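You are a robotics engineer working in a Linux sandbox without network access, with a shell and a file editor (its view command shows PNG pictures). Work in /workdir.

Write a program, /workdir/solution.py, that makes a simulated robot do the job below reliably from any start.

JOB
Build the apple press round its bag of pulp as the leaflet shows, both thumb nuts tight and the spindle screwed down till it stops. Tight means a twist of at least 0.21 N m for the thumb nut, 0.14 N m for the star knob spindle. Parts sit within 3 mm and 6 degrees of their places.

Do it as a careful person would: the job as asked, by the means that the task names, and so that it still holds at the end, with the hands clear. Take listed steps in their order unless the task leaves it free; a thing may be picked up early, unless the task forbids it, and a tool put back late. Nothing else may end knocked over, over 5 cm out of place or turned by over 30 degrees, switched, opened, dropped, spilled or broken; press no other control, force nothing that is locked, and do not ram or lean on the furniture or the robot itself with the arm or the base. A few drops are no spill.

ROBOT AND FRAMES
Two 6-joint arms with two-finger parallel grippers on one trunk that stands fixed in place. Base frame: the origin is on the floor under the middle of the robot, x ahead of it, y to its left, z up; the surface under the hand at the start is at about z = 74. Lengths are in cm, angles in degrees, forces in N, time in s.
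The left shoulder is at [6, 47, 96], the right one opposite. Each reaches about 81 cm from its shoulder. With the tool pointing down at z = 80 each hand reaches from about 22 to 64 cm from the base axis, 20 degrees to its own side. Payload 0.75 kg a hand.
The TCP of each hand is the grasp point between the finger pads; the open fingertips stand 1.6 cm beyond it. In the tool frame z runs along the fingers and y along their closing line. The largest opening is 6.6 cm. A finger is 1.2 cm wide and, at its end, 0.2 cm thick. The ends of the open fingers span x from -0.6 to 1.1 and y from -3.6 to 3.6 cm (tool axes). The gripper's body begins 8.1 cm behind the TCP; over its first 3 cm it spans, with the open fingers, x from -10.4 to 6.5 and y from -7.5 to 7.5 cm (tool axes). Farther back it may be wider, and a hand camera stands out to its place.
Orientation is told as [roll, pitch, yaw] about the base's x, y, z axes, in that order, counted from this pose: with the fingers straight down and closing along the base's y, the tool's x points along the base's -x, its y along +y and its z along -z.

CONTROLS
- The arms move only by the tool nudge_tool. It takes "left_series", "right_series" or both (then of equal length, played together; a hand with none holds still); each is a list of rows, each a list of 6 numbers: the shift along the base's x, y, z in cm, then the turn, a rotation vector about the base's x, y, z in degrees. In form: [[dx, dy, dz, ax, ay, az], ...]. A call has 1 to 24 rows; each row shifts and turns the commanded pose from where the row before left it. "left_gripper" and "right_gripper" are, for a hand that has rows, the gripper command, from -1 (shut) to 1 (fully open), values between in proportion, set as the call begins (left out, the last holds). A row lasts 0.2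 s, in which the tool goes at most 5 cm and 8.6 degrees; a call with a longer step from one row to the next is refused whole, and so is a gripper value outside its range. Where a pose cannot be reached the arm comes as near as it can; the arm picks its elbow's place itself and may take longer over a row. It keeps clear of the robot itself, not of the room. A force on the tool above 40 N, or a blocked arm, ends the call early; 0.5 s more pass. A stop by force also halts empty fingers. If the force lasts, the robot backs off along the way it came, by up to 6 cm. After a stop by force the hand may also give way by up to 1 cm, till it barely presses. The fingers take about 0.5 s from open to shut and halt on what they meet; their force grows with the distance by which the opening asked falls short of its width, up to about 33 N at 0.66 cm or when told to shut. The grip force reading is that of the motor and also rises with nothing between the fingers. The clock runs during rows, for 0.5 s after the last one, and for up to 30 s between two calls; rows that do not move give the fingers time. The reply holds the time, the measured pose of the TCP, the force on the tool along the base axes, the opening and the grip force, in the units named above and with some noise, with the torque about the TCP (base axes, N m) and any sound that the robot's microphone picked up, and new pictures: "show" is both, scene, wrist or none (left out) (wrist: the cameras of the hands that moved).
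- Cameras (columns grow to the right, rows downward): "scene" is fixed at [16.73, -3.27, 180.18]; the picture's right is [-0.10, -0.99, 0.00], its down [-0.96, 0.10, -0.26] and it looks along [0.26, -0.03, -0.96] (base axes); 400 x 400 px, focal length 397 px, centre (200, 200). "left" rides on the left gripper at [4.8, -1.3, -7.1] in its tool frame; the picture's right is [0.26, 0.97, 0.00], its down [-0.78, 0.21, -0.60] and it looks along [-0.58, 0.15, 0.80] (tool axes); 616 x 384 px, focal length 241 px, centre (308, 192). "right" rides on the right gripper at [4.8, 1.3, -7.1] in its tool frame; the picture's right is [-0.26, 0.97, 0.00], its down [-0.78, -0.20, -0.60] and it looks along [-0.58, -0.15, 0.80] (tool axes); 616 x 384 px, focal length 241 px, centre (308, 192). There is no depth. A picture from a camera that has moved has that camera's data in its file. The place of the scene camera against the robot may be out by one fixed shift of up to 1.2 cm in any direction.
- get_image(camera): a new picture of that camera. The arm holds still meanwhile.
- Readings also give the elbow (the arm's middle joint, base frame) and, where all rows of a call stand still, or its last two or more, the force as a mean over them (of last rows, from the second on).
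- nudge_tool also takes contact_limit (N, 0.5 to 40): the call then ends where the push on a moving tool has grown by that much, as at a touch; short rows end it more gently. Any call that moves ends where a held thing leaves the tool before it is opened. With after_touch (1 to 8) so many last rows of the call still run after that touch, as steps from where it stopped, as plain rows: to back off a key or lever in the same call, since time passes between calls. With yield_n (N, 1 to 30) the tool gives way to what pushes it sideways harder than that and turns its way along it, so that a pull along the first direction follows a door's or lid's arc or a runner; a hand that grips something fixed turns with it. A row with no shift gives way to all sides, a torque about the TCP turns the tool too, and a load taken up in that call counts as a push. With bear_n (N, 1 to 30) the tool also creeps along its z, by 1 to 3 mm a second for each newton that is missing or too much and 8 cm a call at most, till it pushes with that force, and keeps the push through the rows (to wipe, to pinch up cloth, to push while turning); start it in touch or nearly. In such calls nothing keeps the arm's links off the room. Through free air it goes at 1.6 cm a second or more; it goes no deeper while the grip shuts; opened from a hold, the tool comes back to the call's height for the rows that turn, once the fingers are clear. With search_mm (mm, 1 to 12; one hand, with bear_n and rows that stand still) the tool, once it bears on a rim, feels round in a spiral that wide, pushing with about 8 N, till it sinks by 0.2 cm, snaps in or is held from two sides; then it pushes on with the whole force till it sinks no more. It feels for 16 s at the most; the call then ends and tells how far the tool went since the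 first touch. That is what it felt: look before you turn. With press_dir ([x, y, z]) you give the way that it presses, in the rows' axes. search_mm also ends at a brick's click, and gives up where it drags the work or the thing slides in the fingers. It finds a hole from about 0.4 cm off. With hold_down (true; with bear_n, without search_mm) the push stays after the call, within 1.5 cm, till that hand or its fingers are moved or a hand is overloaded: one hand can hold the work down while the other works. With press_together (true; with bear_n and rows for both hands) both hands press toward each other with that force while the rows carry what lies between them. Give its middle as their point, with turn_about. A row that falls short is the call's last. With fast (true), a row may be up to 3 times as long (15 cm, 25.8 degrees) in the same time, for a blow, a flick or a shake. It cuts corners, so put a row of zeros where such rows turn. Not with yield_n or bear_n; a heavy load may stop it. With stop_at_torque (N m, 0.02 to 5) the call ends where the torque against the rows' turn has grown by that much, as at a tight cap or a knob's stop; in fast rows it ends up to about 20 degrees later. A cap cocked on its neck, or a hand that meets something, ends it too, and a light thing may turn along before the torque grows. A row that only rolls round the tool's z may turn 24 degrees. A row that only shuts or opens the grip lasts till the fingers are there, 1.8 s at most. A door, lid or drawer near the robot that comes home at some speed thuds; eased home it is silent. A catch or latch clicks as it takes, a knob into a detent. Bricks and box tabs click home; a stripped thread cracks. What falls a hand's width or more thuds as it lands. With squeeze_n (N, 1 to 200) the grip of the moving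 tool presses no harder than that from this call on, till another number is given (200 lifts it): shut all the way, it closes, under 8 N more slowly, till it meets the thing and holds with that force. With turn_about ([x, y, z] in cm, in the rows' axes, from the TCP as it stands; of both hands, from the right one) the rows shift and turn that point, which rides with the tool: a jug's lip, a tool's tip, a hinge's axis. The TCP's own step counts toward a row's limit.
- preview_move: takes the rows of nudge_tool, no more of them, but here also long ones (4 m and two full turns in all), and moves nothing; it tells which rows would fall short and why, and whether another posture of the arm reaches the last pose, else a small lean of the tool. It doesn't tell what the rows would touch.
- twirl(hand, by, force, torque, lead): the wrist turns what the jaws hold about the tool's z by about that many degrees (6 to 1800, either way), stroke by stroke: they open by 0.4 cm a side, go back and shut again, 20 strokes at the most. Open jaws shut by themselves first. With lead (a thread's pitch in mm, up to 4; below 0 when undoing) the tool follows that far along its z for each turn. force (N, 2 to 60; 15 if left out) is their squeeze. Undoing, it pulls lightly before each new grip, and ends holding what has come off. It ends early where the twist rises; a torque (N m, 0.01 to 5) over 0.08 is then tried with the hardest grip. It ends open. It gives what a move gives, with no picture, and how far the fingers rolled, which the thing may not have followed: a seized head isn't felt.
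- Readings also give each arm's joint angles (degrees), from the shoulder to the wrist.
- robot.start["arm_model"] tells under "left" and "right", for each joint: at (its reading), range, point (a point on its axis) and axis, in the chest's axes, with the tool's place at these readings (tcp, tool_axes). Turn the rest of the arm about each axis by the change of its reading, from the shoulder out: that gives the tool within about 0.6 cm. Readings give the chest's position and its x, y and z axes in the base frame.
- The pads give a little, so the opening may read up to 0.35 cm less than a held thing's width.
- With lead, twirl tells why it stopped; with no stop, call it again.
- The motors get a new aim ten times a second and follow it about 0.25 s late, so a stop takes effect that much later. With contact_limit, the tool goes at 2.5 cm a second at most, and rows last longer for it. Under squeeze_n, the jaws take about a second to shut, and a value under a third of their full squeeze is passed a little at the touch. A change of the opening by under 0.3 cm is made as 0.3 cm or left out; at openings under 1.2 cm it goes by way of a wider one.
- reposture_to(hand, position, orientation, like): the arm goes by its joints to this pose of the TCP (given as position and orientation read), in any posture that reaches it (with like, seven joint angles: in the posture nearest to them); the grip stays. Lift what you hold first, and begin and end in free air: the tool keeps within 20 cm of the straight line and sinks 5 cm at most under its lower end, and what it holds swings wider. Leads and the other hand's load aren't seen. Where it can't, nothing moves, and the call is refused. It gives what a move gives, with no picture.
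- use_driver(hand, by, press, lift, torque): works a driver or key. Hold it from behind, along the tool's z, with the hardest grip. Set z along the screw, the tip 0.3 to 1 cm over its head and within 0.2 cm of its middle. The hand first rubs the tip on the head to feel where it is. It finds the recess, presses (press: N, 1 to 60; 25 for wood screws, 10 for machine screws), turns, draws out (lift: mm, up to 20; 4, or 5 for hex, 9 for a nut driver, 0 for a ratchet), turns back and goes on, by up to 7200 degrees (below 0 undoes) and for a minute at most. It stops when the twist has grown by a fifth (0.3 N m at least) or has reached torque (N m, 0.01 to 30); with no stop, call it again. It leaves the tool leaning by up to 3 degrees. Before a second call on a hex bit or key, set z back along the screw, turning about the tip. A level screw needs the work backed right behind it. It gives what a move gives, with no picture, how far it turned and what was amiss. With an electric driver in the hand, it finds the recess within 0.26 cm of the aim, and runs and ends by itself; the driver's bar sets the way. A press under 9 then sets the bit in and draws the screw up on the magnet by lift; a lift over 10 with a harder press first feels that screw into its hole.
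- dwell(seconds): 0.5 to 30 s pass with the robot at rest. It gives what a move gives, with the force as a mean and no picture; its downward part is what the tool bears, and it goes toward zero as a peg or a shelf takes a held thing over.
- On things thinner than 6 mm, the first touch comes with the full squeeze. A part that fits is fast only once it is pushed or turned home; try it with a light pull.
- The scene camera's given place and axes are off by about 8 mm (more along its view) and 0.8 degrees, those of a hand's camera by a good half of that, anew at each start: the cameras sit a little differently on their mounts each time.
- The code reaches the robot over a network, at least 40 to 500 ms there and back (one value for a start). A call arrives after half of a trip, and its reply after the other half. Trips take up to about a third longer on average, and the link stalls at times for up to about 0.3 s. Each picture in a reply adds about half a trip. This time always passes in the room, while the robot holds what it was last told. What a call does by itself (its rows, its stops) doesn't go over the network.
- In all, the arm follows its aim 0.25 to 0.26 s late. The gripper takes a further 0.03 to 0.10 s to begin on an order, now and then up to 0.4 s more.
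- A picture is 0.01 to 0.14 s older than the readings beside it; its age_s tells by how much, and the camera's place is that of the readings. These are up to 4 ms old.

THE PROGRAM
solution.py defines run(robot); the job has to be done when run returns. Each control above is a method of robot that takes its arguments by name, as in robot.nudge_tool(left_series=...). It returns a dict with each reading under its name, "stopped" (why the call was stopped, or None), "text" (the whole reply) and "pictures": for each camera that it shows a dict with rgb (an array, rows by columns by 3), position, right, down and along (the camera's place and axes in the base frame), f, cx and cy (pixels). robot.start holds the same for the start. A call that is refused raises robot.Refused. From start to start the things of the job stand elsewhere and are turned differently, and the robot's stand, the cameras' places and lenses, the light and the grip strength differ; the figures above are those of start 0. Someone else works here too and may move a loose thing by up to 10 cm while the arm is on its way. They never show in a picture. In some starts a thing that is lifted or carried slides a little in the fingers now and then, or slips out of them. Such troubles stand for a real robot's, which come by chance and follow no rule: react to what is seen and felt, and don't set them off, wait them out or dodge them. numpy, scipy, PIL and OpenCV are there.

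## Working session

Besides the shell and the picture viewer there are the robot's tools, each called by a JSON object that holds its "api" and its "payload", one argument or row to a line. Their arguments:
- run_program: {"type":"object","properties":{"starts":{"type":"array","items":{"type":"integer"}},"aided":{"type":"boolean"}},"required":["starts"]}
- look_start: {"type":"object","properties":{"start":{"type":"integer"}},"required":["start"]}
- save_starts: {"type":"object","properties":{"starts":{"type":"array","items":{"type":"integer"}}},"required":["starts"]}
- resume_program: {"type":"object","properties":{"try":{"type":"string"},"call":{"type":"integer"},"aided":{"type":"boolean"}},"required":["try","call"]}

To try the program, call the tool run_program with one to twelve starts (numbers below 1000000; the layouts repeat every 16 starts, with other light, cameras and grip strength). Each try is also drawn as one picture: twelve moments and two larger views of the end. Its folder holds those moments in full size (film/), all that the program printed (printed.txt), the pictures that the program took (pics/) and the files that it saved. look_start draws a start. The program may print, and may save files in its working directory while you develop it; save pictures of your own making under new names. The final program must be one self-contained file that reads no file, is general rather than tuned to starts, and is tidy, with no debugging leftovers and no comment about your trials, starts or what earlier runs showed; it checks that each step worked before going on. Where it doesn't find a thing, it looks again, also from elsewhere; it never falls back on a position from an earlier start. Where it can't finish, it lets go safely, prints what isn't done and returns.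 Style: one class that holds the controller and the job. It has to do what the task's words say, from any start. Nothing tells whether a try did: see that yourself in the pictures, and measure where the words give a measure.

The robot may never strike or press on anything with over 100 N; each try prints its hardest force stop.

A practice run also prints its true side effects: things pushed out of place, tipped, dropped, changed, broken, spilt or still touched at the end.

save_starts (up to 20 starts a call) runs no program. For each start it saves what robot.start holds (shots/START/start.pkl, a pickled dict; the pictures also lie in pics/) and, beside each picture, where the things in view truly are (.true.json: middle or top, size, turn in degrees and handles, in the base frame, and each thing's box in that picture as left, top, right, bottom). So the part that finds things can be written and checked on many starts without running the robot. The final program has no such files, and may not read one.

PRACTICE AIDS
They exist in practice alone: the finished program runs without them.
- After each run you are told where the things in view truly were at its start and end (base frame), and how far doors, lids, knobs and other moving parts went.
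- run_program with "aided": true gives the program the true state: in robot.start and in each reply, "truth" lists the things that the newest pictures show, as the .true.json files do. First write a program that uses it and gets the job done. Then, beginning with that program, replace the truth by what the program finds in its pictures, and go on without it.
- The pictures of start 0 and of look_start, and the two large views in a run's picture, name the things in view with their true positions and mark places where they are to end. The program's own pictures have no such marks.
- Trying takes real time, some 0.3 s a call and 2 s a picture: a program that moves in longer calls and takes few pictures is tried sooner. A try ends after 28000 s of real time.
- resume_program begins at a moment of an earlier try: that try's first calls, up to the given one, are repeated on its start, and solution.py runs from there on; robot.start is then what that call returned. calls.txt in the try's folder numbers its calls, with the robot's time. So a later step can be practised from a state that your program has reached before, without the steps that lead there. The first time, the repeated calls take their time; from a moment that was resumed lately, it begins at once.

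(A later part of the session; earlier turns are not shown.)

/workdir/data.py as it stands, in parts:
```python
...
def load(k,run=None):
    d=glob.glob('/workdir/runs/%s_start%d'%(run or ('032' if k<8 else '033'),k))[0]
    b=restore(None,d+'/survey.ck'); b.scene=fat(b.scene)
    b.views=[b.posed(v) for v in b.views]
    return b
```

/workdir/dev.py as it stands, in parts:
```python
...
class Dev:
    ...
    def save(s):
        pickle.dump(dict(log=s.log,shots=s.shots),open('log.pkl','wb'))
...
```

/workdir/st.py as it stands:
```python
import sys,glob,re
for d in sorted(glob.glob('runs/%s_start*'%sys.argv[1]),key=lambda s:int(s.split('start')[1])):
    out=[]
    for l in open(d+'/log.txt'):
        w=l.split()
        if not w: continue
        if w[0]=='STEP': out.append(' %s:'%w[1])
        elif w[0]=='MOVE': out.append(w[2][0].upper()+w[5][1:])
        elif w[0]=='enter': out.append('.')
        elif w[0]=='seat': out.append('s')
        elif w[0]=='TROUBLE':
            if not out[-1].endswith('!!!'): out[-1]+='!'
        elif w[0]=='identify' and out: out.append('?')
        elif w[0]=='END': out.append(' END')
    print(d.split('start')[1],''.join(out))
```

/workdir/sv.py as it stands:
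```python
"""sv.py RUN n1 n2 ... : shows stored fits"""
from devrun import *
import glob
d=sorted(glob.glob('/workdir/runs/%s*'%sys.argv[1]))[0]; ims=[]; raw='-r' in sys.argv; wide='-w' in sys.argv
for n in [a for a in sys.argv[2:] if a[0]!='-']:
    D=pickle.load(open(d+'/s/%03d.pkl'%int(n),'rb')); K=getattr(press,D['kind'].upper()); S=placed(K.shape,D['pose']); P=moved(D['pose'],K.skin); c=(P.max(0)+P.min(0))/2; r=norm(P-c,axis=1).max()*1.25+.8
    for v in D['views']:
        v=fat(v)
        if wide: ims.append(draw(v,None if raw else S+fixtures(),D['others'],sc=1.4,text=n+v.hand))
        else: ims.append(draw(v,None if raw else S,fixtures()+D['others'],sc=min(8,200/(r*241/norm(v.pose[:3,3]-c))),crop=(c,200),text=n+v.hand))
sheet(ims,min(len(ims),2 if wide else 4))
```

```bash
cd /workdir; python st.py 052; ./lf 052 79 "STEP 18" 70 190
```

```text
72  0:L36.sR24.ss 1:L36.sR24.s 2:L36.ssR6.s 3:L30.sR24.s 4:L24.sR12.s 5:L48...s 6:L48..s 7:L36.s 8:L30.ss 9:L36.s 10:R0.sss 11:R12.ss 12:R12.ssssR12.ss 13:L54.s 14:R24.s 15:R18.ss 16:L24.s 17:R6.s 18:R48.s END
73  0:L30.sR6.s 1:L30.sR12..s 2:L30.sR6.s 3:L36..sR0.s 4:L30.sR12.s 5:L42.s 6:L54.s 7:L36.s 8:L36.s 9:L48.s 10:R0!?R0.ss 11:R0.ssssR6.sss 12:R0.ss 13:L30.s 14:L18.ssR6.s 15:R0.ss 16:L30.s 17:R0.s 18:R72.s END
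74  0:L30.sL60.s 1:L30.sR42.s 2:L48.s 3:L30.sR42.s 4:L24.sR36.ss 5:L42.s 6:L42.ss 7:L36.s 8:L30.ss 9:L30....s?L70..s 10:R24.ssss 11:R30.ssss.sssR30.sss.ssR30.ssR30.sssss.ss 12:R30.sss 13:?L30!?L30.s 14:???L66.ss.s 15:R42.ss.ss 16:L30.s 17:R24.s 18:R42..s END
75  0:L30.sL60..ss 1:L30.sR42.s 2:L24.sL54.s 3:L30.sR42.s 4:L24.sR36.s 5:L42.s 6:L48.s 7:L36.s 8:L30....s 9:L30.s 10:?R24.ss 11:R30.ssssR30.sssss 12:R30.sss 13:L30.s 14:L12.sR18.s 15:R36..ss 16:L30.s 17:L84.s 18:R54..ss.s END
76  0:L42.sR48.s 1:L42.sR36!R35.s 2:L36.sR12.s 3:L36.sR36.s 4:L36.sR36.s 5:L60.ss 6:L60...s 7:L36..s 8:L48..sR18.s 9:L48..s 10:R12.sss 11:R24!?R24.sssR24.ssssR24.sssR24.sss 12:R24.ss 13:L54.ss 14:R12.s 15:R30.s 16:L36.ss 17:R42.s 18:R54.s END
77  0:L36.sR48.s 1:L36.sR30.s 2:L36.sR12.s 3:L42.sR30.s 4:L36.sR30.s 5:L60....s 6:L60.s 7:L36.s 8:L48.sR12.s 9:L48.s 10:R12.sssss.ss 11:R24.ssR24.ssR24.ss 12:R24.ss 13:L36.ss 14:R12.s 15:R36.ss.s 16:L36!?L36.s 17:R24.s 18:R72.s END
78  0:L30.sL60..ss 1:L30.sR42..s 2:L24.sL54..s 3:L30.sR36.s 4:L24.sR36.s 5:L42..s 6:L48.s 7:L36.s 8:L30.ss 9:L30.s 10:R24.ss 11:R30.sss 12:R30.ss 13:L30.s 14:L30.sR18.s 15:R42......ss 16:L30.s 17:R18.s 18:R42.ss END
79  0:L36.sR30.ss 1:L36.sR24.s 2:L36.............!L38.........ssR6!????R6!???R6!???R6!???R6.ss 3:L30.sR24.s 4:L24.sR12.ss 5:L48..s 6:L48..ss 7:L36.............!L42.............!L47..ssR12.s 8:L30.s 9:L36..s 10:R6.sssss.ssss.sssss!R4.ss 11:R18.sss 12:R12.sss 13:L24.ss 14:R0.s 15:R18.ss.ss.ss 16:L24!?L24.s 17:L72.s 18:R48!?R42!????R48!??R48!????????R48!?R48!?R42!?R42!???????? END
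80  0:L36.sR24....s 1:L36..sR18.s 2:L36.sR6.s 3:L30.sR24.s 4:L24..sR12....s 5:L48.s 6:L48..s 7:L36.s 8:L30.s 9:L36...s..s 10:R0.ssss 11:R12.sss 12:R12.sss 13:L24.s 14:R60.s 15:R18.ss 16:L30.s 17:L12.sR0!????R6.s 18:R48.s END
81  0:L30.ss 1:L18.s 2:L30.s 3:L12.s 4:L48.ss 5:L12.s 6:L24.s 7:L12.s 8:L12.s 9:L12.s 10:R24!?R24.ssssL18.ss 11:R36.ss 12:R30.ss 13:L6.s 14:L42.ss.s 15:R42.s 16:L12.s 17:L42.ss 18:R48..ss END
STEP 18 spindle
MOVE spindle right w4.90 h7.47 t48 cost 2.5 drop 0.00 [  5.3 -32.3   3.2]->[ 0.   0.  14.8]
part [-0.09  0.1   0.    0.14  0.37  0.03] 0.37 103
TROUBLE the spindle isn't where it was [3.5, 6.01]
identify spindle True True w 0.92 s 0.57 c 0.65 191 2 [  1.86 -30.9    3.12] [-0.93  0.35  0.05]
MOVE spindle right w4.90 h7.52 t42 cost 2.2 drop 0.00 [  5.3 -32.2   2.9]->[ 0.   0.  14.8]
part [ 0.04 -0.06 -0.   -0.15 -0.39 -0.05] 0.44 104
TROUBLE the spindle isn't where it was [3.5, 6.01]
identify spindle True False w 0.79 s 0.46 c 0.65 88 1 [  1.46 -30.47   3.05] [-0.91  0.41  0.02]
identify spindle True False w 0.86 s 0.64 c 0.14 76 1 [ 0.23  0.4  19.09] [-0.   -0.17  0.99]
identify spindle True False w 0.81 s 0.49 c 0.65 494 5 [  1.95 -30.89   3.07] [-0.94  0.35 -0.  ]
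identify spindle True True w 0.87 s 0.53 c 0.66 498 5 [  1.91 -30.88   3.11] [-0.94  0.35 -0.  ]
MOVE spindle right w4.90 h7.47 t48 cost 2.6 drop 0.00 [  5.4 -32.2   3.1]->[ 0.   0.  14.8]
part [-0.11 -0.09  0.    0.07  0.18  0.18] 0.37 104
TROUBLE the spindle isn't where it was [3.5, 6.01]
identify spindle True False w 0.86 s 0.52 c 0.67 195 2 [  1.93 -30.98   3.12] [-0.94  0.33 -0.  ]
identify spindle True True w 0.89 s 0.54 c 0.69 404 4 [  1.9  -30.94   3.  ] [-0.94  0.34 -0.  ]
MOVE spindle right w4.90 h7.47 t48 cost 2.6 drop 0.00 [  5.3 -32.2   3.1]->[ 0.   0.  14.8]
part [-0.02 -0.06 -0.    0.    0.   -0.12] 0.39 100
TROUBLE the spindle isn't where it was [3.5, 6.01]
identify spindle True False w 0.80 s 0.47 c 0.65 190 2 [  1.83 -30.92   3.01] [-0.93  0.35  0.08]
identify spindle True False w 0.84 s 0.50 c 0.69 405 4 [  1.89 -30.94   3.05] [-0.94  0.35 -0.01]
identify spindle True False w 0.97 s 0.72 c 0.17 73 1 [-0.99 -0.73 18.46] [ 0.   -0.12  0.99]
identify spindle True False w 0.83 s 0.49 c 0.71 513 5 [  1.88 -31.     3.06] [-0.94  0.35  0.  ]
identify spindle True False w 0.83 s 0.49 c 0.71 513 5 [  1.88 -31.     3.06] [-0.94  0.35  0.  ]
identify spindle True False w 0.82 s 0.48 c 0.71 531 5 [  1.88 -31.01   3.01] [-0.93  0.36 -0.  ]
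identify spindle True False w 0.81 s 0.47 c 0.71 529 5 [  1.88 -30.99   3.  ] [-0.94  0.35  0.  ]
identify spindle True True w 0.81 s 0.47 c 0.69 543 5 [  1.88 -31.     2.99] [-0.94  0.35  0.  ]
MOVE spindle right w4.90 h7.47 t48 cost 2.6 drop 0.00 [  5.3 -32.3   3. ]->[ 0.   0.  14.8]
part [-0.08 -0.08  0.   -0.05 -0.12 -0.57] 0.39 102
TROUBLE the spindle isn't where it was [3.5, 6.01]
identify spindle True True w 1.01 s 0.62 c 0.71 183 2 [  1.89 -30.87   2.96] [-0.93  0.36  0.04]
MOVE spindle right w4.90 h7.47 t48 cost 2.6 drop 0.00 [  5.3 -32.2   2.8]->[ 0.   0.  14.8]
part [-0.06 -0.16 -0.   -0.19 -0.5  -0.04] 0.39 102
TROUBLE the spindle isn't where it was [3.5, 6.01]
identify spindle True True w 0.93 s 0.57 c 0.68 192 2 [  1.85 -30.86   3.05] [-0.93  0.35  0.09]
MOVE spindle right w4.90 h7.52 t42 cost 2.1 drop 0.00 [  5.3 -32.2   2.7]->[ 0.   0.  14.8]
part [ 0.07 -0.17  0.01  0.06  0.21 -0.24] 0.31 101
TROUBLE the spindle isn't where it was [3.5, 6.01]
identify spindle True True w 0.95 s 0.58 c 0.69 202 2 [  1.87 -30.86   3.05] [-0.93  0.35  0.07]
MOVE spindle right w4.90 h7.52 t42 cost 2.1 drop 0.00 [  5.3 -32.2   2.8]->[ 0.   0.  14.8]
part [ 0.03 -0.16  0.01 -0.49 -1.06 -1.22] 0.37 104
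TROUBLE the spindle isn't where it was [3.5, 6.01]
identify spindle True False w 0.78 s 0.46 c 0.64 190 2 [  1.84 -30.91   2.99] [-0.93  0.35  0.09]
identify spindle True False w 0.89 s 0.66 c 0.15 77 1 [ 0.79 -0.43 18.9 ] [-0.   -0.16  0.99]
identify spindle False False w 0.78 s 0.46 c 0.66 530 5 [  1.89 -31.03   3.04] [-0.93  0.36  0.01]
identify spindle False False w 0.78 s 0.46 c 0.66 530 5 [  1.89 -31.03   3.04] [-0.93  0.36  0.01]
identify spindle False False w 0.78 s 0.46 c 0.66 530 5 [  1.89 -31.03   3.04] [-0.93  0.36  0.01]
identify spindle False False w 0.78 s 0.46 c 0.66 530 5 [  1.89 -31.03   3.04] [-0.93  0.36  0.01]
identify spindle False False w 0.78 s 0.46 c 0.66 530 5 [  1.89 -31.03   3.04] [-0.93  0.36  0.01]
identify spindle False False w 0.78 s 0.46 c 0.66 530 5 [  1.89 -31.03   3.04] [-0.93  0.36  0.01]
GIVE UP the spindle is nowhere to be seen
END calls 2171 wall 4146 cpu 710
```

```bash
cd /workdir; awk '/STEP 18/{f=1} f' runs/052_start79/log.txt | grep "\[s" | head -8; grep -h "identify spindle" runs/052*/log.txt | head -3; for d in runs/052*; do echo $d $(grep -m1 "identify spindle" $d/log.txt) $(awk '/STEP 18/{f=1} f' $d/log.txt | grep -m1 "^part" | cut -d']' -f2); done; N=$(awk '/STEP 18/{f=1} f' runs/052_start79/log.txt | grep "\[s" | head -2 | sed 's/.*\[s\([0-9]*\).*/\1/' | tr '\n' ' '); python sv.py 052_start79 $N; cp v/m.png v/a.png;  python sv.py 052_start79 $N -r; python -c "
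from PIL import Image
a,b=Image.open('v/a.png'),Image.open('v/m.png'); c=Image.new('RGB',(a.width,a.height*2)); c.paste(a,(0,0)); c.paste(b,(0,a.height)); c.save('v/m.png')"
```

```text
  [s191 call 1916]
  [s192 call 1926]
  [s193 call 1931]
  [s194 call 1940]
  [s195 call 1946]
  [s196 call 1952]
  [s197 call 1959]
  [s198 call 1964]
identify spindle True True w 1.16 s 0.74 c 0.76 424 5 [-15.72 -33.95   3.08] [ 0.97  0.26 -0.01]
identify spindle True True w 0.98 s 0.66 c 0.45 516 5 [ -5.91 -45.2    2.23] [-0.32 -0.95  0.  ]
identify spindle True True w 1.02 s 0.64 c 0.67 584 5 [  4.55 -36.6    3.23] [-0.26 -0.97 -0.01]
runs/052_start72 identify spindle True True w 1.16 s 0.74 c 0.76 424 5 [-15.72 -33.95 3.08] [ 0.97 0.26 -0.01] 0.5 107
runs/052_start73 identify spindle True True w 0.98 s 0.66 c 0.45 516 5 [ -5.91 -45.2 2.23] [-0.32 -0.95 0. ] 0.49 94
runs/052_start74 identify spindle True True w 1.02 s 0.64 c 0.67 584 5 [ 4.55 -36.6 3.23] [-0.26 -0.97 -0.01] 0.55 104
runs/052_start75 identify spindle True True w 1.10 s 0.71 c 0.67 515 5 [ 11.12 -46.04 2.29] [-0.64 0.77 -0.01] 0.47 73
runs/052_start76 identify spindle True True w 1.10 s 0.69 c 0.73 487 5 [ 4.9 -31.25 3.09] [-0.22 0.98 -0. ] 0.49 75
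runs/052_start77 identify spindle True True w 1.05 s 0.68 c 0.63 550 5 [ 0.55 -41.9 2.16] [1. 0.03 0.02] 0.57 92
runs/052_start78 identify spindle True True w 1.05 s 0.68 c 0.63 370 5 [-14.13 -36.02 3.12] [ 0.92 -0.39 -0.01] 0.54 105
runs/052_start79 identify spindle True True w 0.94 s 0.59 c 0.63 517 5 [ 1.88 -31.02 3.15] [-0.93 0.36 -0.02] 0.37 103
runs/052_start80 identify spindle True True w 0.99 s 0.64 c 0.59 477 5 [ 1.37 -38.19 2.95] [-1. 0.05 -0.01] 0.49 100
runs/052_start81 identify spindle True True w 1.00 s 0.68 c 0.48 562 5 [ 4. -37.17 3.04] [-0.78 -0.62 -0. ] 0.53 104
```

View /workdir/v/m.png

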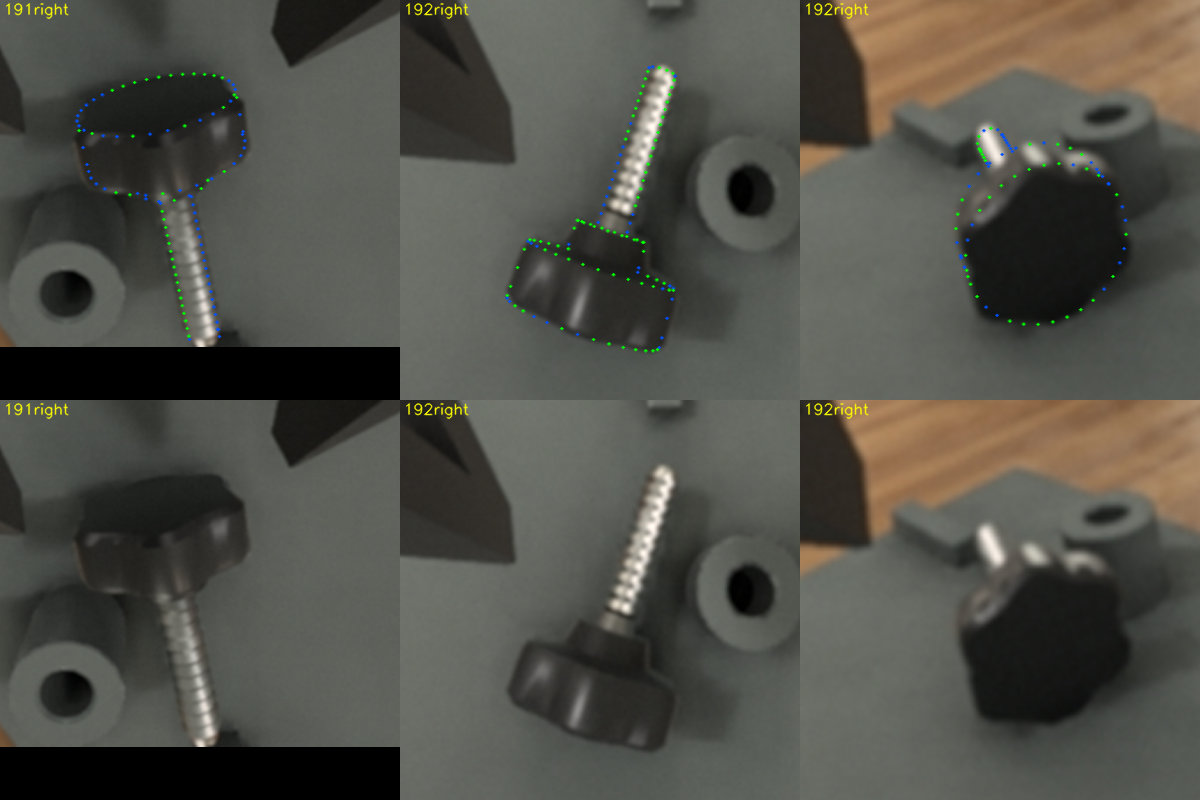

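```bash
cd /workdir; python - <<'E'
import glob,re,collections
import numpy as np
US=dict(stave=.8,hoop=.7,bag=.63,plate=.73,sleeve=.8,beam=.82,nut=.78,spindle=.62)
S=collections.defaultdict(list); P=collections.defaultdict(list)
for f in sorted(glob.glob('/workdir/runs/04[0-7]*/log.txt')+glob.glob('/workdir/runs/052*/log.txt')):
    L=[l for l in open(f) if not l.startswith('  fix') and not l.startswith('  [s')]
    for i,l in enumerate(L):
        if l.startswith('MOVE'): kind=l.split()[1]
        if l.startswith('MOVE') and L[i+1].startswith('part'):
            sh=float(L[i+1].split(']')[1].split()[0])/US[kind]; d=np.array(L[i+1].split('[')[1].split(']')[0].split(),float)
            nxt=[m for m in L[i+2:i+8] if not m.startswith('   ')]
            if any(m.startswith('TROUBLE') and "isn't where" in m for m in nxt[:3]):
                p0=np.array(l.split('[')[1].split(']')[0].split(),float)
                m=next((m for m in L[i+2:] if m.startswith('MOVE')),None)
                p1=np.array(m.split('[')[1].split(']')[0].split(),float) if m else p0*np.nan
                print(f[14:-8],kind,'rel %.2f'%sh,L[i+1].split(']')[1].strip(),'shift %.2f'%np.linalg.norm(d[:3]),'moved %.1f'%np.linalg.norm(p1-p0))
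            else: S[kind].append(sh)
        if l.startswith('seat'):
            nx=next((m for m in L[i+1:] if not m.startswith('   ')),'')
            if nx.startswith('part'): P[kind].append(float(nx.split(']')[1].split()[0])/US[kind])
for k,v in sorted(S.items()): print('confirm',k,len(v),np.percentile(v,[0,1,5,50]).round(2))
for k,v in sorted(P.items()): print('released',k,len(v),np.percentile(v,[0,1,5,50]).round(2))
E
./lf 052 79 "STEP 2" 150 150 | grep -v "^  push" | cut -c1-130
```

```text
040_start33 nut rel 0.27 0.21 78 shift 1.33 moved 5.2
040_start35 spindle rel 0.69 0.43 93 shift 0.32 moved 0.3
040_start38 bag rel 0.63 0.4 74 shift 0.05 moved 0.4
040_start42 stave rel 0.91 0.73 91 shift 0.64 moved 0.6
040_start45 bag rel 0.21 0.13 84 shift 1.01 moved 6.6
040_start47 nut rel 0.53 0.41 73 shift 0.09 moved 0.7
044_start43 spindle rel 0.73 0.45 75 shift 0.89 moved 0.9
044_start43 spindle rel 0.97 0.6 94 shift 0.61 moved 0.5
045_start48 stave rel 0.95 0.76 93 shift 0.73 moved 20.5
045_start50 stave rel 0.80 0.64 94 shift 0.62 moved 0.6
045_start50 stave rel 1.05 0.84 87 shift 0.86 moved 0.9
045_start50 stave rel 1.01 0.81 91 shift 0.86 moved 0.9
045_start50 stave rel 1.06 0.85 87 shift 0.87 moved 0.9
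045_start50 stave rel 1.04 0.83 92 shift 0.88 moved 0.9
045_start50 stave rel 1.07 0.86 87 shift 0.93 moved 0.9
045_start50 stave rel 1.07 0.86 93 shift 0.95 moved 0.9
045_start50 stave rel 1.09 0.87 85 shift 0.93 moved 0.9
045_start50 stave rel 1.02 0.82 91 shift 0.89 moved 0.9
045_start50 stave rel 1.06 0.85 84 shift 0.86 moved 0.9
045_start50 stave rel 1.00 0.8 93 shift 0.88 moved 0.9
045_start50 stave rel 1.07 0.86 89 shift 0.92 moved 0.9
045_start50 stave rel 1.09 0.87 92 shift 0.90 moved nan
045_start52 nut rel 0.00 0.0 75 shift 0.03 moved 7.7
045_start56 hoop rel 0.21 0.15 137 shift 0.94 moved 3.0
045_start56 bag rel 0.68 0.43 86 shift 0.21 moved 0.4
045_start56 spindle rel 0.71 0.44 104 shift 0.04 moved 0.2
045_start57 sleeve rel 0.14 0.11 71 shift 0.72 moved 22.6
045_start58 nut rel 0.69 0.54 73 shift 0.04 moved 0.2
045_start58 nut rel 0.65 0.51 73 shift 0.10 moved 0.2
045_start60 stave rel 0.97 0.78 80 shift 0.94 moved 0.9
045_start62 stave rel 0.95 0.76 90 shift 0.71 moved 0.7
047_start57 hoop rel 0.24 0.17 131 shift 1.28 moved 3.0
052_start73 hoop rel 0.11 0.08 139 shift 0.04 moved 3.0
052_start74 sleeve rel 0.70 0.56 71 shift 0.03 moved 0.1
052_start76 bag rel 0.68 0.43 75 shift 0.03 moved 0.2
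052_start77 nut rel 0.03 0.02 79 shift 0.04 moved 8.2
052_start79 stave rel 0.71 0.57 93 shift 0.06 moved 0.0
052_start79 stave rel 0.69 0.55 93 shift 0.10 moved 0.1
052_start79 stave rel 0.80 0.64 95 shift 0.48 moved 0.1
052_start79 stave rel 0.61 0.49 93 shift 0.06 moved 0.1
052_start79 nut rel 0.56 0.44 58 shift 0.10 moved 0.2
052_start79 spindle rel 0.60 0.37 103 shift 0.13 moved 0.3
052_start79 spindle rel 0.71 0.44 104 shift 0.07 moved 0.2
052_start79 spindle rel 0.60 0.37 104 shift 0.14 moved 0.1
052_start79 spindle rel 0.63 0.39 100 shift 0.06 moved 0.1
052_start79 spindle rel 0.63 0.39 102 shift 0.11 moved 0.2
052_start79 spindle rel 0.63 0.39 102 shift 0.17 moved 0.1
052_start79 spindle rel 0.50 0.31 101 shift 0.18 moved 0.1
052_start79 spindle rel 0.60 0.37 104 shift 0.16 moved nan
052_start80 nut rel 0.04 0.03 74 shift 0.06 moved 6.0
052_start81 hoop rel 0.11 0.08 62 shift 0.02 moved 3.6
confirm bag 56 [0.75 0.75 0.79 0.98]
confirm beam 34 [0.85 0.86 0.9  0.98]
confirm hoop 38 [0.89 0.89 0.91 1.04]
confirm nut 73 [0.83 0.83 0.87 0.95]
confirm plate 38 [0.97 0.98 0.99 1.08]
confirm sleeve 76 [0.79 0.81 0.87 1.  ]
confirm spindle 33 [0.73 0.73 0.74 0.84]
confirm stave 529 [0.75 0.8  0.86 1.02]
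released bag 55 [0.75 0.81 0.89 1.02]
released beam 34 [0.76 0.78 0.85 0.96]
released hoop 36 [0.99 1.   1.03 1.14]
released nut 72 [0.88 0.88 0.91 1.  ]
released plate 37 [0.97 0.98 1.01 1.07]
released sleeve 76 [0.82 0.84 0.9  0.99]
released spindle 33 [0.81 0.81 0.82 0.94]
released stave 529 [0.59 0.8  0.89 1.01]
STEP 2 stave
MOVE stave left w2.37 h8.42 t36 cost 5.2 drop 0.00 [ 8.5 22.4  0.8]->[-5.   1.6  3.5]
part [ 0.06  0.01  0.01  0.24 -0.33  1.11] 0.81 89
   TRUE stave free 1 [ 8.5 22.4  5.1] minus est [-0.04  0.   -0.01] 0
shut 2.28 2.37 [-0.    0.03  0.08]
lift [ 0.05 -0.03  0.15] 2.28 [-0.4 -0.2 -3.8]
watch 3.1856368520572595 483 [-14.63  22.94 -12.63] -0.025624554347376663
grip [ 0.1  -0.05 -0.21 -3.17 -1.25 -3.49] 0.7 160
   TRUE stave held 2 [-5.1  1.8 10.2] minus est [ 0.09  0.01 -0.04] 0
enter [0. 0. 0.] [0. 0. 0.] [-0.14  0.11 -0.64] [-2.9  3.6  4.6]
enter [-0.11  0.1   0.  ] [0. 0. 0.] [-0.12 -0.03 -0.71] [ 1.4 -2.3  3.9]
enter [-0.21  0.16  0.  ] [0. 0. 0.] [-0.15 -0.18 -0.8 ] [ 1.7 -2.2  6.1]
watch 3.598965592681076 393 [ -1.25  27.18 -12.63] 0.22235860315265762
grip [-0.04 -0.01 -0.04  0.11  0.75  0.22] 0.72 165
   TRUE stave held 2 [-5.   1.9  9.9] minus est [ 0.12  0.07 -0.1 ] 2
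enter [0. 0. 0.] [0. 0. 0.] [-0.06  0.11 -0.61] [ 0.1 -0.1  5.8]
enter [-0.14  0.13  0.  ] [-0.07  0.14  0.  ] [ 0.25 -0.04 -0.37] [ 0.5 -2.2  4.2]
enter [-0.05  0.18  0.  ] [-0.14 -0.07  0.  ] [ 0.01 -0.05 -0.77] [-1.2 -0.3  6.4]
enter [-0.08  0.23  0.  ] [ 0.07 -0.14  0.  ] [ 0.1  -0.1  -0.71] [-0.9  0.8  5.6]
enter [-0.14  0.23  0.  ] [0.14 0.07 0.  ] [ 0.03 -0.15 -0.85] [-1.1  0.9  6.1]
watch 3.1956680317832964 483 [-14.73  22.88 -12.63] -0.05625311295395767
grip [-0.04  0.05  0.09 -0.73  3.31 -0.27] 0.71 161
   TRUE stave held 2 [-5.1  2.   9.8] minus est [ 0.08  0.06 -0.03] 3
enter [0. 0. 0.] [0. 0. 0.] [-0.19  0.15 -0.62] [ 0.5 -2.9  6.8]
enter [-0.26  0.18  0.  ] [-0.19  0.19  0.  ] [ 0.07 -0.04 -0.76] [-0.3 -1.   5.2]
enter [-0.28  0.23  0.  ] [-0.19 -0.19  0.  ] [ 0.08 -0.15 -0.76] [-1.   0.1  5.9]
enter [-0.29  0.23  0.  ] [ 0.19 -0.19  0.  ] [ 0.05 -0.1  -0.68] [ 1.4 -0.8  3.3]
enter [-0.34  0.18  0.  ] [0.19 0.19 0.  ] [ 0.22 -0.04 -0.79] [ 0.5 -1.3  5.2]
watch 3.4654085131295425 393 [ -1.23  27.19 -12.63] 0.18502944816957118
TROUBLE the stave doesn't go in [2.28, 2.97]
MOVE stave left w2.38 h8.35 t38 cost 3.5 drop 0.00 [-5.   1.6  3.5]->[-5.   1.6  3.5]
watch 2.9734982000152925 0 [ -1.2   27.15 -12.68] 0.1920849413468345
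grip [ 0.04 -0.01 -0.06  0.28  1.56  0.12] 0.76 155
   TRUE stave held 2 [-5.2  1.8 10.1] minus est [ 0.07  0.02 -0.  ] 3
enter [0. 0. 0.] [0. 0. 0.] [-0.07  0.12 -0.58] [-0.5 -0.9  5.3]
enter [-0.16  0.16  0.  ] [0. 0. 0.] [-0.05  0.03 -0.77] [-1.   0.6  7.1]
enter [-0.31  0.2   0.  ] [0. 0. 0.] [ 0.13 -0.02 -0.77] [0.4 0.2 6.6]
watch 3.1132775511224144 478 [-13.29  20.71 -17.16] 0.04857641261759164
grip [-0.02 -0.01  0.    0.02  1.53 -0.72] 0.71 155
   TRUE stave held 2 [-5.1  1.8  9.8] minus est [0.1  0.04 0.05] 2
enter [0. 0. 0.] [0. 0. 0.] [ 0.    0.16 -0.66] [-1.  -0.5  5.3]
enter [-0.02  0.13  0.  ] [-0.07  0.14  0.  ] [-0.03  0.14 -0.67] [ 0.6 -0.4  3.8]
enter [-0.07  0.27  0.  ] [-0.14 -0.07  0.  ] [ 0.   -0.15 -0.66] [-0.7  1.   3.5]
enter [-0.11  0.24  0.  ] [ 0.07 -0.14  0.  ] [ 0.15 -0.12 -0.58] [-0.9  0.6  4. ]
enter [-0.07  0.2   0.  ] [0.14 0.07 0.  ] [-0.06 -0.12 -0.8 ] [ 1.2 -0.2  5.3]
watch 3.4715788586971668 347 [  4.88  22.15 -10.52] 0.32593408618348924
grip [ 0.03  0.   -0.06  0.49  0.45  1.25] 0.65 155
   TRUE stave held 2 [-5.   1.7 10.1] minus est [0.14 0.03 0.01] 1
enter [0. 0. 0.] [0. 0. 0.] [-0.19  0.13 -0.61] [-1.5  0.2  5.9]
grip [ 0.02 -0.04 -0.02 -0.95  0.58  0.04] 0.64 139
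   TRUE stave held 2 [-4.9  1.6  8.2] minus est [ 0.07  0.07 -0.05] 2
seat [ 0.08 -0.09  0.5 ] (0, 0, 0) [ 0.1 -0.7  5.5]
grip [-0.05  0.02  0.04  0.24  1.24  0.16] 0.62 132
grip [-0.05  0.02  0.04  0.24  1.24  0.16] 0.62 132
   TRUE stave held 2 [-4.9  1.6  7.9] minus est [0.   0.07 0.04] 3
seat [ 0.07 -0.09  0.11] [0. 0. 0.] [ 0.4 -3.9  6.1]
part [-0.05 -0.04 -0.04  0.02 -0.34 -1.85] 0.75 162
   TRUE stave free 2 [-5.1  1.6  7.7] minus est [ 0.01  0.   -0.01] 0
MOVE stave right w0.98 h8.37 t6 cost 0.9 drop 0.00 [-5.1  1.6  3.5]->[ 3.1 -4.3  3.5]
part [ 0.    0.06  0.    0.22  0.31 -0.75] 0.57 93
   TRUE stave free 1 [-5.1  1.6  7.7] minus est [-0.01 -0.04 -0.01] 0
TROUBLE the stave isn't where it was [2.97, 2.08]
identify stave True False w 0.89 s 0.71 c 0.64 51 2 [13.62 -3.23  4.34] [ 0.02 -0.05  1.  ]
   TRUE stave free 2 [ 5.1 -1.6  7.7] minus est [-8.52  1.63  3.36] 0
identify stave True False w 0.88 s 0.68 c 0.70 175 3 [-5.09  1.58  7.74] [-0.    0.01  1.  ]
   TRUE stave free 2 [-5.1  1.6  7.7] minus est [-0.01  0.02 -0.04] 0
identify stave True False w 0.87 s 0.66 c 0.71 220 4 [-5.08  1.58  7.77] [-0.    0.01  1.  ]
   TRUE stave free 2 [-5.1  1.6  7.7] minus est [-0.02  0.02 -0.07] 0
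identify stave True True w 0.89 s 0.67 c 0.75 336 5 [-5.1   1.61  7.76] [0. 0. 1.]
   TRUE stave free 2 [-5.1  1.6  7.7] minus est [-0.   -0.01 -0.06] 0
MOVE stave right w0.98 h8.37 t6 cost 0.9 drop 0.00 [-5.1  1.6  3.5]->[ 3.1 -4.3  3.5]
part [ 0.06 -0.08 -0.   -0.39 -0.33 -0.28] 0.55 93
   TRUE stave free 1 [-5.1  1.6  7.7] minus est [-0.04  0.05 -0.06] 0
TROUBLE the stave isn't where it was [2.97, 2.08]
identify stave True False w 0.87 s 0.88 c 0.00 40 1 [-2.59 40.54  0.55] [ 0.45  0.89 -0.03]
   TRUE stave free 1 [ 0.  34.   5.1] minus est [ 2.59 -6.54  4.55] 0
identify stave True False w 1.00 s 0.83 c 0.63 48 2 [-5.19  0.42  7.6 ] [-0.   -0.03  1.  ]
   TRUE stave free 2 [-5.1  1.6  7.7] minus est [0.09 1.18 0.1 ] 0
identify stave True True w 0.96 s 0.75 c 0.73 155 3 [-5.08  1.63  7.72] [ 0.   -0.01  1.  ]
   TRUE stave free 2 [-5.1  1.6  7.7] minus est [-0.02 -0.03 -0.02] 0
MOVE stave right w0.98 h8.37 t6 cost 0.9 drop 0.00 [-5.1  1.7  3.5]->[ 3.1 -4.3  3.5]
part [ 0.33  0.35 -0.    0.01 -0.69  0.01] 0.64 95
   TRUE stave free 1 [-5.1  1.6  7.7] minus est [-0.29 -0.39 -0.02] 0
watch 3.2967924805118782 167 [  1.87 -22.6  -10.52] 0.16178009032729476
part [ 0.05  0.03 -0.01  0.11 -0.36 -0.48] 0.57 131
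   TRUE stave free 2 [-5.1  1.6  7.7] minus est [-0.05 -0.05 -0.02] 0
TROUBLE the stave isn't where it was [2.97, 2.08]
identify stave True False w 0.94 s 0.72 c 0.75 68 2 [-5.28  1.58  7.87] [-0.07 -0.01  1.  ]
   TRUE stave free 2 [-5.1  1.6  7.7] minus est [ 0.18  0.02 -0.17] 0
identify stave True False w 0.86 s 0.65 c 0.75 64 2 [-4.86  1.6   5.02] [0.01 0.01 1.  ]
   TRUE stave free 2 [-5.1  1.6  7.7] minus est [-0.24 -0.    2.68] 0
identify stave True True w 0.94 s 0.72 c 0.78 152 5 [-5.06  1.59  7.74] [-0.   -0.01  1.  ]
   TRUE stave free 2 [-5.1  1.6  7.7] minus est [-0.04  0.01 -0.04] 0
MOVE stave right w0.98 h8.37 t6 cost 0.9 drop 0.00 [-5.1  1.6  3.5]->[ 3.1 -4.3  3.5]
part [ 0.06  0.   -0.   -0.22 -0.43 -0.8 ] 0.49 93
   TRUE stave free 1 [-5.1  1.6  7.7] minus est [-0.07 -0.01 -0.04] 0
TROUBLE the stave isn't where it was [2.97, 2.08]
identify stave True False w 0.87 s 0.88 c 0.00 38 1 [10.59 -2.31  2.  ] [-0.66  0.73  0.16]
   TRUE stave free 1 [ 5.1 -1.6  7.7] minus est [-5.49  0.71  5.7 ] 0
identify stave True False w 0.87 s 0.67 c 0.70 108 3 [-5.13  1.53  7.8 ] [-0.03 -0.02  1.  ]
   TRUE stave free 2 [-5.1  1.6  7.7] minus est [ 0.03  0.07 -0.1 ] 0
identify stave True True w 0.89 s 0.68 c 0.71 106 3 [-5.1   1.53  7.77] [-0.02 -0.02  1.  ]
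   TRUE stave free 2 [-5.1  1.6  7.7] minus est [ 0.    0.07 -0.07] 0
MOVE stave right w0.98 h8.37 t6 cost 0.9 drop 0.00 [-5.   1.6  3.5]->[ 3.1 -4.3  3.5]
part [ 0.02  0.1   0.   -0.12  0.14  0.14] 0.62 93
   TRUE stave free 1 [-5.1  1.6  7.7] minus est [-0.03 -0.04 -0.07] 0
shut 0.89 0.98 [-0.04 -0.   -0.06]
lift [0.02 0.03 0.16] 0.89 [ 1.4  1.2 -2.7]
watch 4.116343910018722 311 [ 16.56 -12.79  -1.79] 0.2870954316149957
grip [-0.11  0.03  0.03  0.17  0.02 -0.54] 0.69 136
   TRUE stave held 2 [ 3.  -4.1  9.9] minus est [ 0.    0.03 -0.04] 0
enter [0. 0. 0.] [0. 0. 0.] [-0.02  0.03 -0.27] [1.1 1.  1.5]
grip [-0.   -0.01  0.07 -0.42  0.3   0.51] 0.7 117
   TRUE stave held 2 [ 3.1 -4.4  8. ] minus est [ 0.02 -0.01 -0.01] 0
seat [-0.05 -0.08  0.26] (0, 0, 0) [-1.   0.1  1.5]
grip [ 0.03  0.02 -0.06  0.03 -0.05 -0.  ] 0.68 114
   TRUE stave held 2 [ 3.1 -4.4  7.8] minus est [ 0.04 -0.04 -0.01] 1
seat [-0.05 -0.07  0.06] [0. 0. 0.] [1.5 1.9 1.6]
part [ 0.01 -0.07  0.03 -0.01 -0.26  0.56] 0.63 132
   TRUE stave free 2 [ 3.1 -4.4  7.7] minus est [-0.   -0.05 -0.08] 0
CHECKPOINT step2 549 cpu 268 clock 1062.9
STEP 3 stave
MOVE stave left w2.56 h8.53 t30 cost 9.2 drop 0.00 [ 8.5 16.6  0.8]->[-5.   1.6  3.5]
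part [ 0.    0.02  0.   -0.04 -0.27 -0.07] 0.76 89
   TRUE stave free 1 [ 8.5 16.6  5.1] minus est [ 0.02 -0.02 -0.  ] 0
shut 2.44 2.56 [ 0.07 -0.02  0.04]
lift [ 0.15 -0.03  0.16] 2.44 [ 0.2 -0.5 -4.3]
watch 3.040155602175447 438 [ -8.2   25.95 -12.63] -0.025493953767210913
```

```bash
cd /workdir; for d in runs/052*; do echo $d $(for h in left right; do grep "^  fix $h" $d/log.txt | awk '{s+=$3;n++} END{printf "%.2f ",s/n}'; done) bold $(grep -c BOLD $d/log.txt) $(grep -c "^  fix" $d/log.txt) grip $(grep "^grip" $d/log.txt | head -40 | cut -d']' -f2 | awk '{s+=$1;n++} END{printf "%.2f ",s/n}'); done; awk '/STEP 2/{f=1} f' runs/052_start79/log.txt | grep -B1 "\[s" | grep -v "^--" | head -16 | cut -c1-100; ./lf 052 79 "STEP 7" 75 150 | grep -v "^  push" | cut -c1-130
```

```text
runs/052_start72 0.81 0.75 bold 0 256 grip 0.77
runs/052_start73 0.80 0.78 bold 0 257 grip 0.77
runs/052_start74 0.71 0.67 bold 0 332 grip 0.73
runs/052_start75 0.78 0.78 bold 0 270 grip 0.80
runs/052_start76 0.80 0.80 bold 0 286 grip 0.81
runs/052_start77 0.81 0.77 bold 1 278 grip 0.81
runs/052_start78 0.75 0.80 bold 0 248 grip 0.79
runs/052_start79 0.80 0.71 bold 0 405 grip 0.73
runs/052_start80 0.83 0.77 bold 0 263 grip 0.81
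runs/052_start81 0.83 0.79 bold 0 235 grip 0.79
part [ 0.06  0.01  0.01  0.24 -0.33  1.11] 0.81 89
  [s27 call 239]
grip [ 0.1  -0.05 -0.21 -3.17 -1.25 -3.49] 0.7 160
  [s28 call 255]
grip [-0.04 -0.01 -0.04  0.11  0.75  0.22] 0.72 165
  [s29 call 273]
grip [-0.04  0.05  0.09 -0.73  3.31 -0.27] 0.71 161
  [s30 call 296]
grip [ 0.04 -0.01 -0.06  0.28  1.56  0.12] 0.76 155
  [s31 call 322]
grip [-0.02 -0.01  0.    0.02  1.53 -0.72] 0.71 155
  [s32 call 341]
grip [ 0.03  0.   -0.06  0.49  0.45  1.25] 0.65 155
  [s33 call 365]
grip [ 0.02 -0.04 -0.02 -0.95  0.58  0.04] 0.64 139
  [s34 call 374]
STEP 7 stave
MOVE stave left w2.37 h9.03 t36 cost 4.9 drop 0.70 [ 0.  16.6  0.8]->[-3.1  4.3  3.5]
part [-0.01 -0.02  0.01  0.   -0.24  1.04] 0.79 89
   TRUE stave free 1 [ 0.  16.6  5.1] minus est [ 0.03  0.02 -0.01] 0
shut 2.28 2.37 [ 0.03 -0.14  0.11]
lift [ 0.05 -0.05 -0.  ] 2.28 [-0.4  0.5 -4.6]
watch 2.9752134164126383 0 [ 6.15 26.81 -8.95] -0.019362093371215743
grip [ 0.04 -0.23 -0.24 -3.04 -1.76 -3.04] 0.81 131
   TRUE stave held 2 [-3.2  4.3 10. ] minus est [ 0.13 -0.08 -0.08] 1
enter [0. 0. 0.] [0. 0. 0.] [ 0.01  0.06 -0.51] [-4.4  4.8  5.9]
enter [-0.13  0.16  0.  ] [0. 0. 0.] [ 0.11  0.04 -0.55] [ 0.1 -0.5  4.5]
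enter [-0.16  0.21  0.  ] [0. 0. 0.] [ 0.1  -0.08 -0.47] [-4.7  5.2  3.6]
watch 3.3782280539577823 428 [ -6.55  20.22 -21.17] 0.1762255765883878
grip [-0.05 -0.01  0.03  0.01 -0.09 -1.12] 0.72 163
   TRUE stave held 2 [-3.1  4.3  9.7] minus est [ 0.09 -0.1  -0.04] 2
enter [0. 0. 0.] [0. 0. 0.] [-0.01  0.11 -0.49] [-0.8 -0.9  5.1]
enter [-0.06  0.19  0.  ] [-0.07  0.14  0.  ] [ 0.02  0.05 -0.63] [-4.2  4.3  5. ]
enter [-0.11  0.29  0.  ] [-0.14 -0.07  0.  ] [-0.02 -0.13 -0.62] [-0.1 -0.1  5.2]
enter [-0.2   0.32  0.  ] [ 0.07 -0.14  0.  ] [ 0.14 -0.15 -0.62] [ 0.9 -0.3  5.4]
enter [-0.16  0.32  0.  ] [0.14 0.07 0.  ] [ 0.05 -0.28 -0.65] [-1.5 -0.5  5.7]
watch 2.9254658470663846 302 [ 10.26  20.22 -10.52] 0.15572485406647557
grip [-0.07  0.04  0.08  0.81  7.82  0.68] 0.77 148
   TRUE stave held 2 [-3.3  4.7  9.8] minus est [ 0.06 -0.01 -0.02] 8
enter [0. 0. 0.] [0. 0. 0.] [-0.01  0.02 -0.4 ] [-0.8  1.2  4.6]
enter [-0.06  0.14  0.  ] [-0.19  0.19  0.  ] [ 0.05  0.12 -0.6 ] [-0.1 -0.8  4.4]
enter [-0.09  0.32  0.  ] [-0.19 -0.19  0.  ] [-0.   -0.17 -0.58] [-0.2 -0.4  4.8]
enter [-0.16  0.35  0.  ] [ 0.19 -0.19  0.  ] [ 0.22 -0.24 -0.38] [ 0.8 -2.   3.4]
enter [-0.06  0.27  0.  ] [0.19 0.19 0.  ] [ 0.01 -0.13 -0.62] [-0.6 -0.7  5.2]
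watch 2.7791732916678913 427 [ -5.47  16.85 -17.64] 0.07932063584792681
TROUBLE the stave doesn't go in [2.28, 1.58]
MOVE stave left w2.38 h8.94 t42 cost 3.3 drop 0.70 [-3.1  4.3  3.5]->[-3.1  4.3  3.5]
watch 2.28925707672781 0 [ -5.31  16.77 -17.7 ] 0.08773333592112323
grip [ 0.03 -0.03 -0.08 -0.52 -1.44 -0.81] 0.78 150
   TRUE stave held 2 [-3.1  4.2 10.1] minus est [ 0.14 -0.08 -0.03] 1
enter [0. 0. 0.] [0. 0. 0.] [-0.03  0.14 -0.51] [-0.7  0.6  4.7]
enter [-0.11  0.21  0.  ] [0. 0. 0.] [-0.2  -0.03 -0.62] [ 0.1 -1.1  4.3]
enter [-0.3   0.31  0.  ] [0. 0. 0.] [ 0.14 -0.08 -0.61] [0.  0.  5.9]
watch 2.8790921592930414 302 [ 10.3   20.21 -10.52] 0.11250248099792944
grip [-0.07  0.03  0.04  0.44  3.02  0.48] 0.73 143
   TRUE stave held 2 [-3.1  4.4  9.8] minus est [ 0.12 -0.02 -0.05] 3
enter [0. 0. 0.] [0. 0. 0.] [-0.03  0.19 -0.52] [-1.3 -0.3  5. ]
enter [-0.09  0.24  0.  ] [-0.07  0.14  0.  ] [-0.11 -0.05 -0.61] [0.1 0.  5.4]
enter [-0.24  0.31  0.  ] [-0.14 -0.07  0.  ] [-0.01 -0.1  -0.62] [0.7 0.2 4.2]
enter [-0.29  0.34  0.  ] [ 0.07 -0.14  0.  ] [ 0.22 -0.07 -0.61] [-1.1  0.1  4.6]
enter [-0.27  0.35  0.  ] [0.14 0.07 0.  ] [ 0.21 -0.14 -0.61] [-0.1 -1.2  4.5]
watch 2.6276042291851733 477 [-11.17  17.2  -14.3 ] -0.15531630809474817
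grip [ 0.07 -0.05 -0.11 -0.17  3.24  0.05] 0.85 142
   TRUE stave held 2 [-3.3  4.5  9.9] minus est [ 0.15 -0.15 -0.02] 4
enter [0. 0. 0.] [0. 0. 0.] [-0.11  0.25 -0.62] [-0.2 -1.   6.6]
enter [-0.1   0.14  0.  ] [-0.19  0.19  0.  ] [ 0.05  0.03 -0.6 ] [-0.7  1.3  6.2]
enter [-0.16  0.26  0.  ] [-0.19 -0.19  0.  ] [-0.04 -0.13 -0.61] [-2.6  2.7  6. ]
```

```bash
cd /workdir; python sv.py 052_start79 28 29 31 33; cp v/m.png v/a.png; python - <<'E'
from devrun import *
import glob
# print estimated pose of the held stave (foot, yaw) for the stored fits
for n in 28,29,30,31,32,33,34,35,36:
    D=pickle.load(open('runs/052_start79/s/%03d.pkl'%n,'rb')); p=D['pose']
    print(n,p[:3,3],p[:3,2],'yaw',np.degrees(np.arctan2(p[1,0],p[0,0])).round(1))
E
```

```text
28 [-5.1   1.8   5.99] [-0.02 -0.    1.  ] yaw -13.0
29 [-5.16  1.88  5.75] [ 0.01 -0.01  1.  ] yaw -17.8
30 [-5.4   2.07  5.59] [ 0.05 -0.03  1.  ] yaw -17.5
31 [-5.4   1.82  5.85] [ 0.03 -0.01  1.  ] yaw -17.9
32 [-5.33  1.79  5.51] [ 0.03 -0.01  1.  ] yaw -17.5
33 [-5.15  1.66  5.84] [0. 0. 1.] yaw -19.3
34 [-4.96  1.55  4.  ] [-0. -0.  1.] yaw -17.4
35 [-4.97  1.55  3.61] [ 0.02 -0.    1.  ] yaw -18.4
36 [-5.09  1.6   3.46] [-0.01 -0.    1.  ] yaw -19.8
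```

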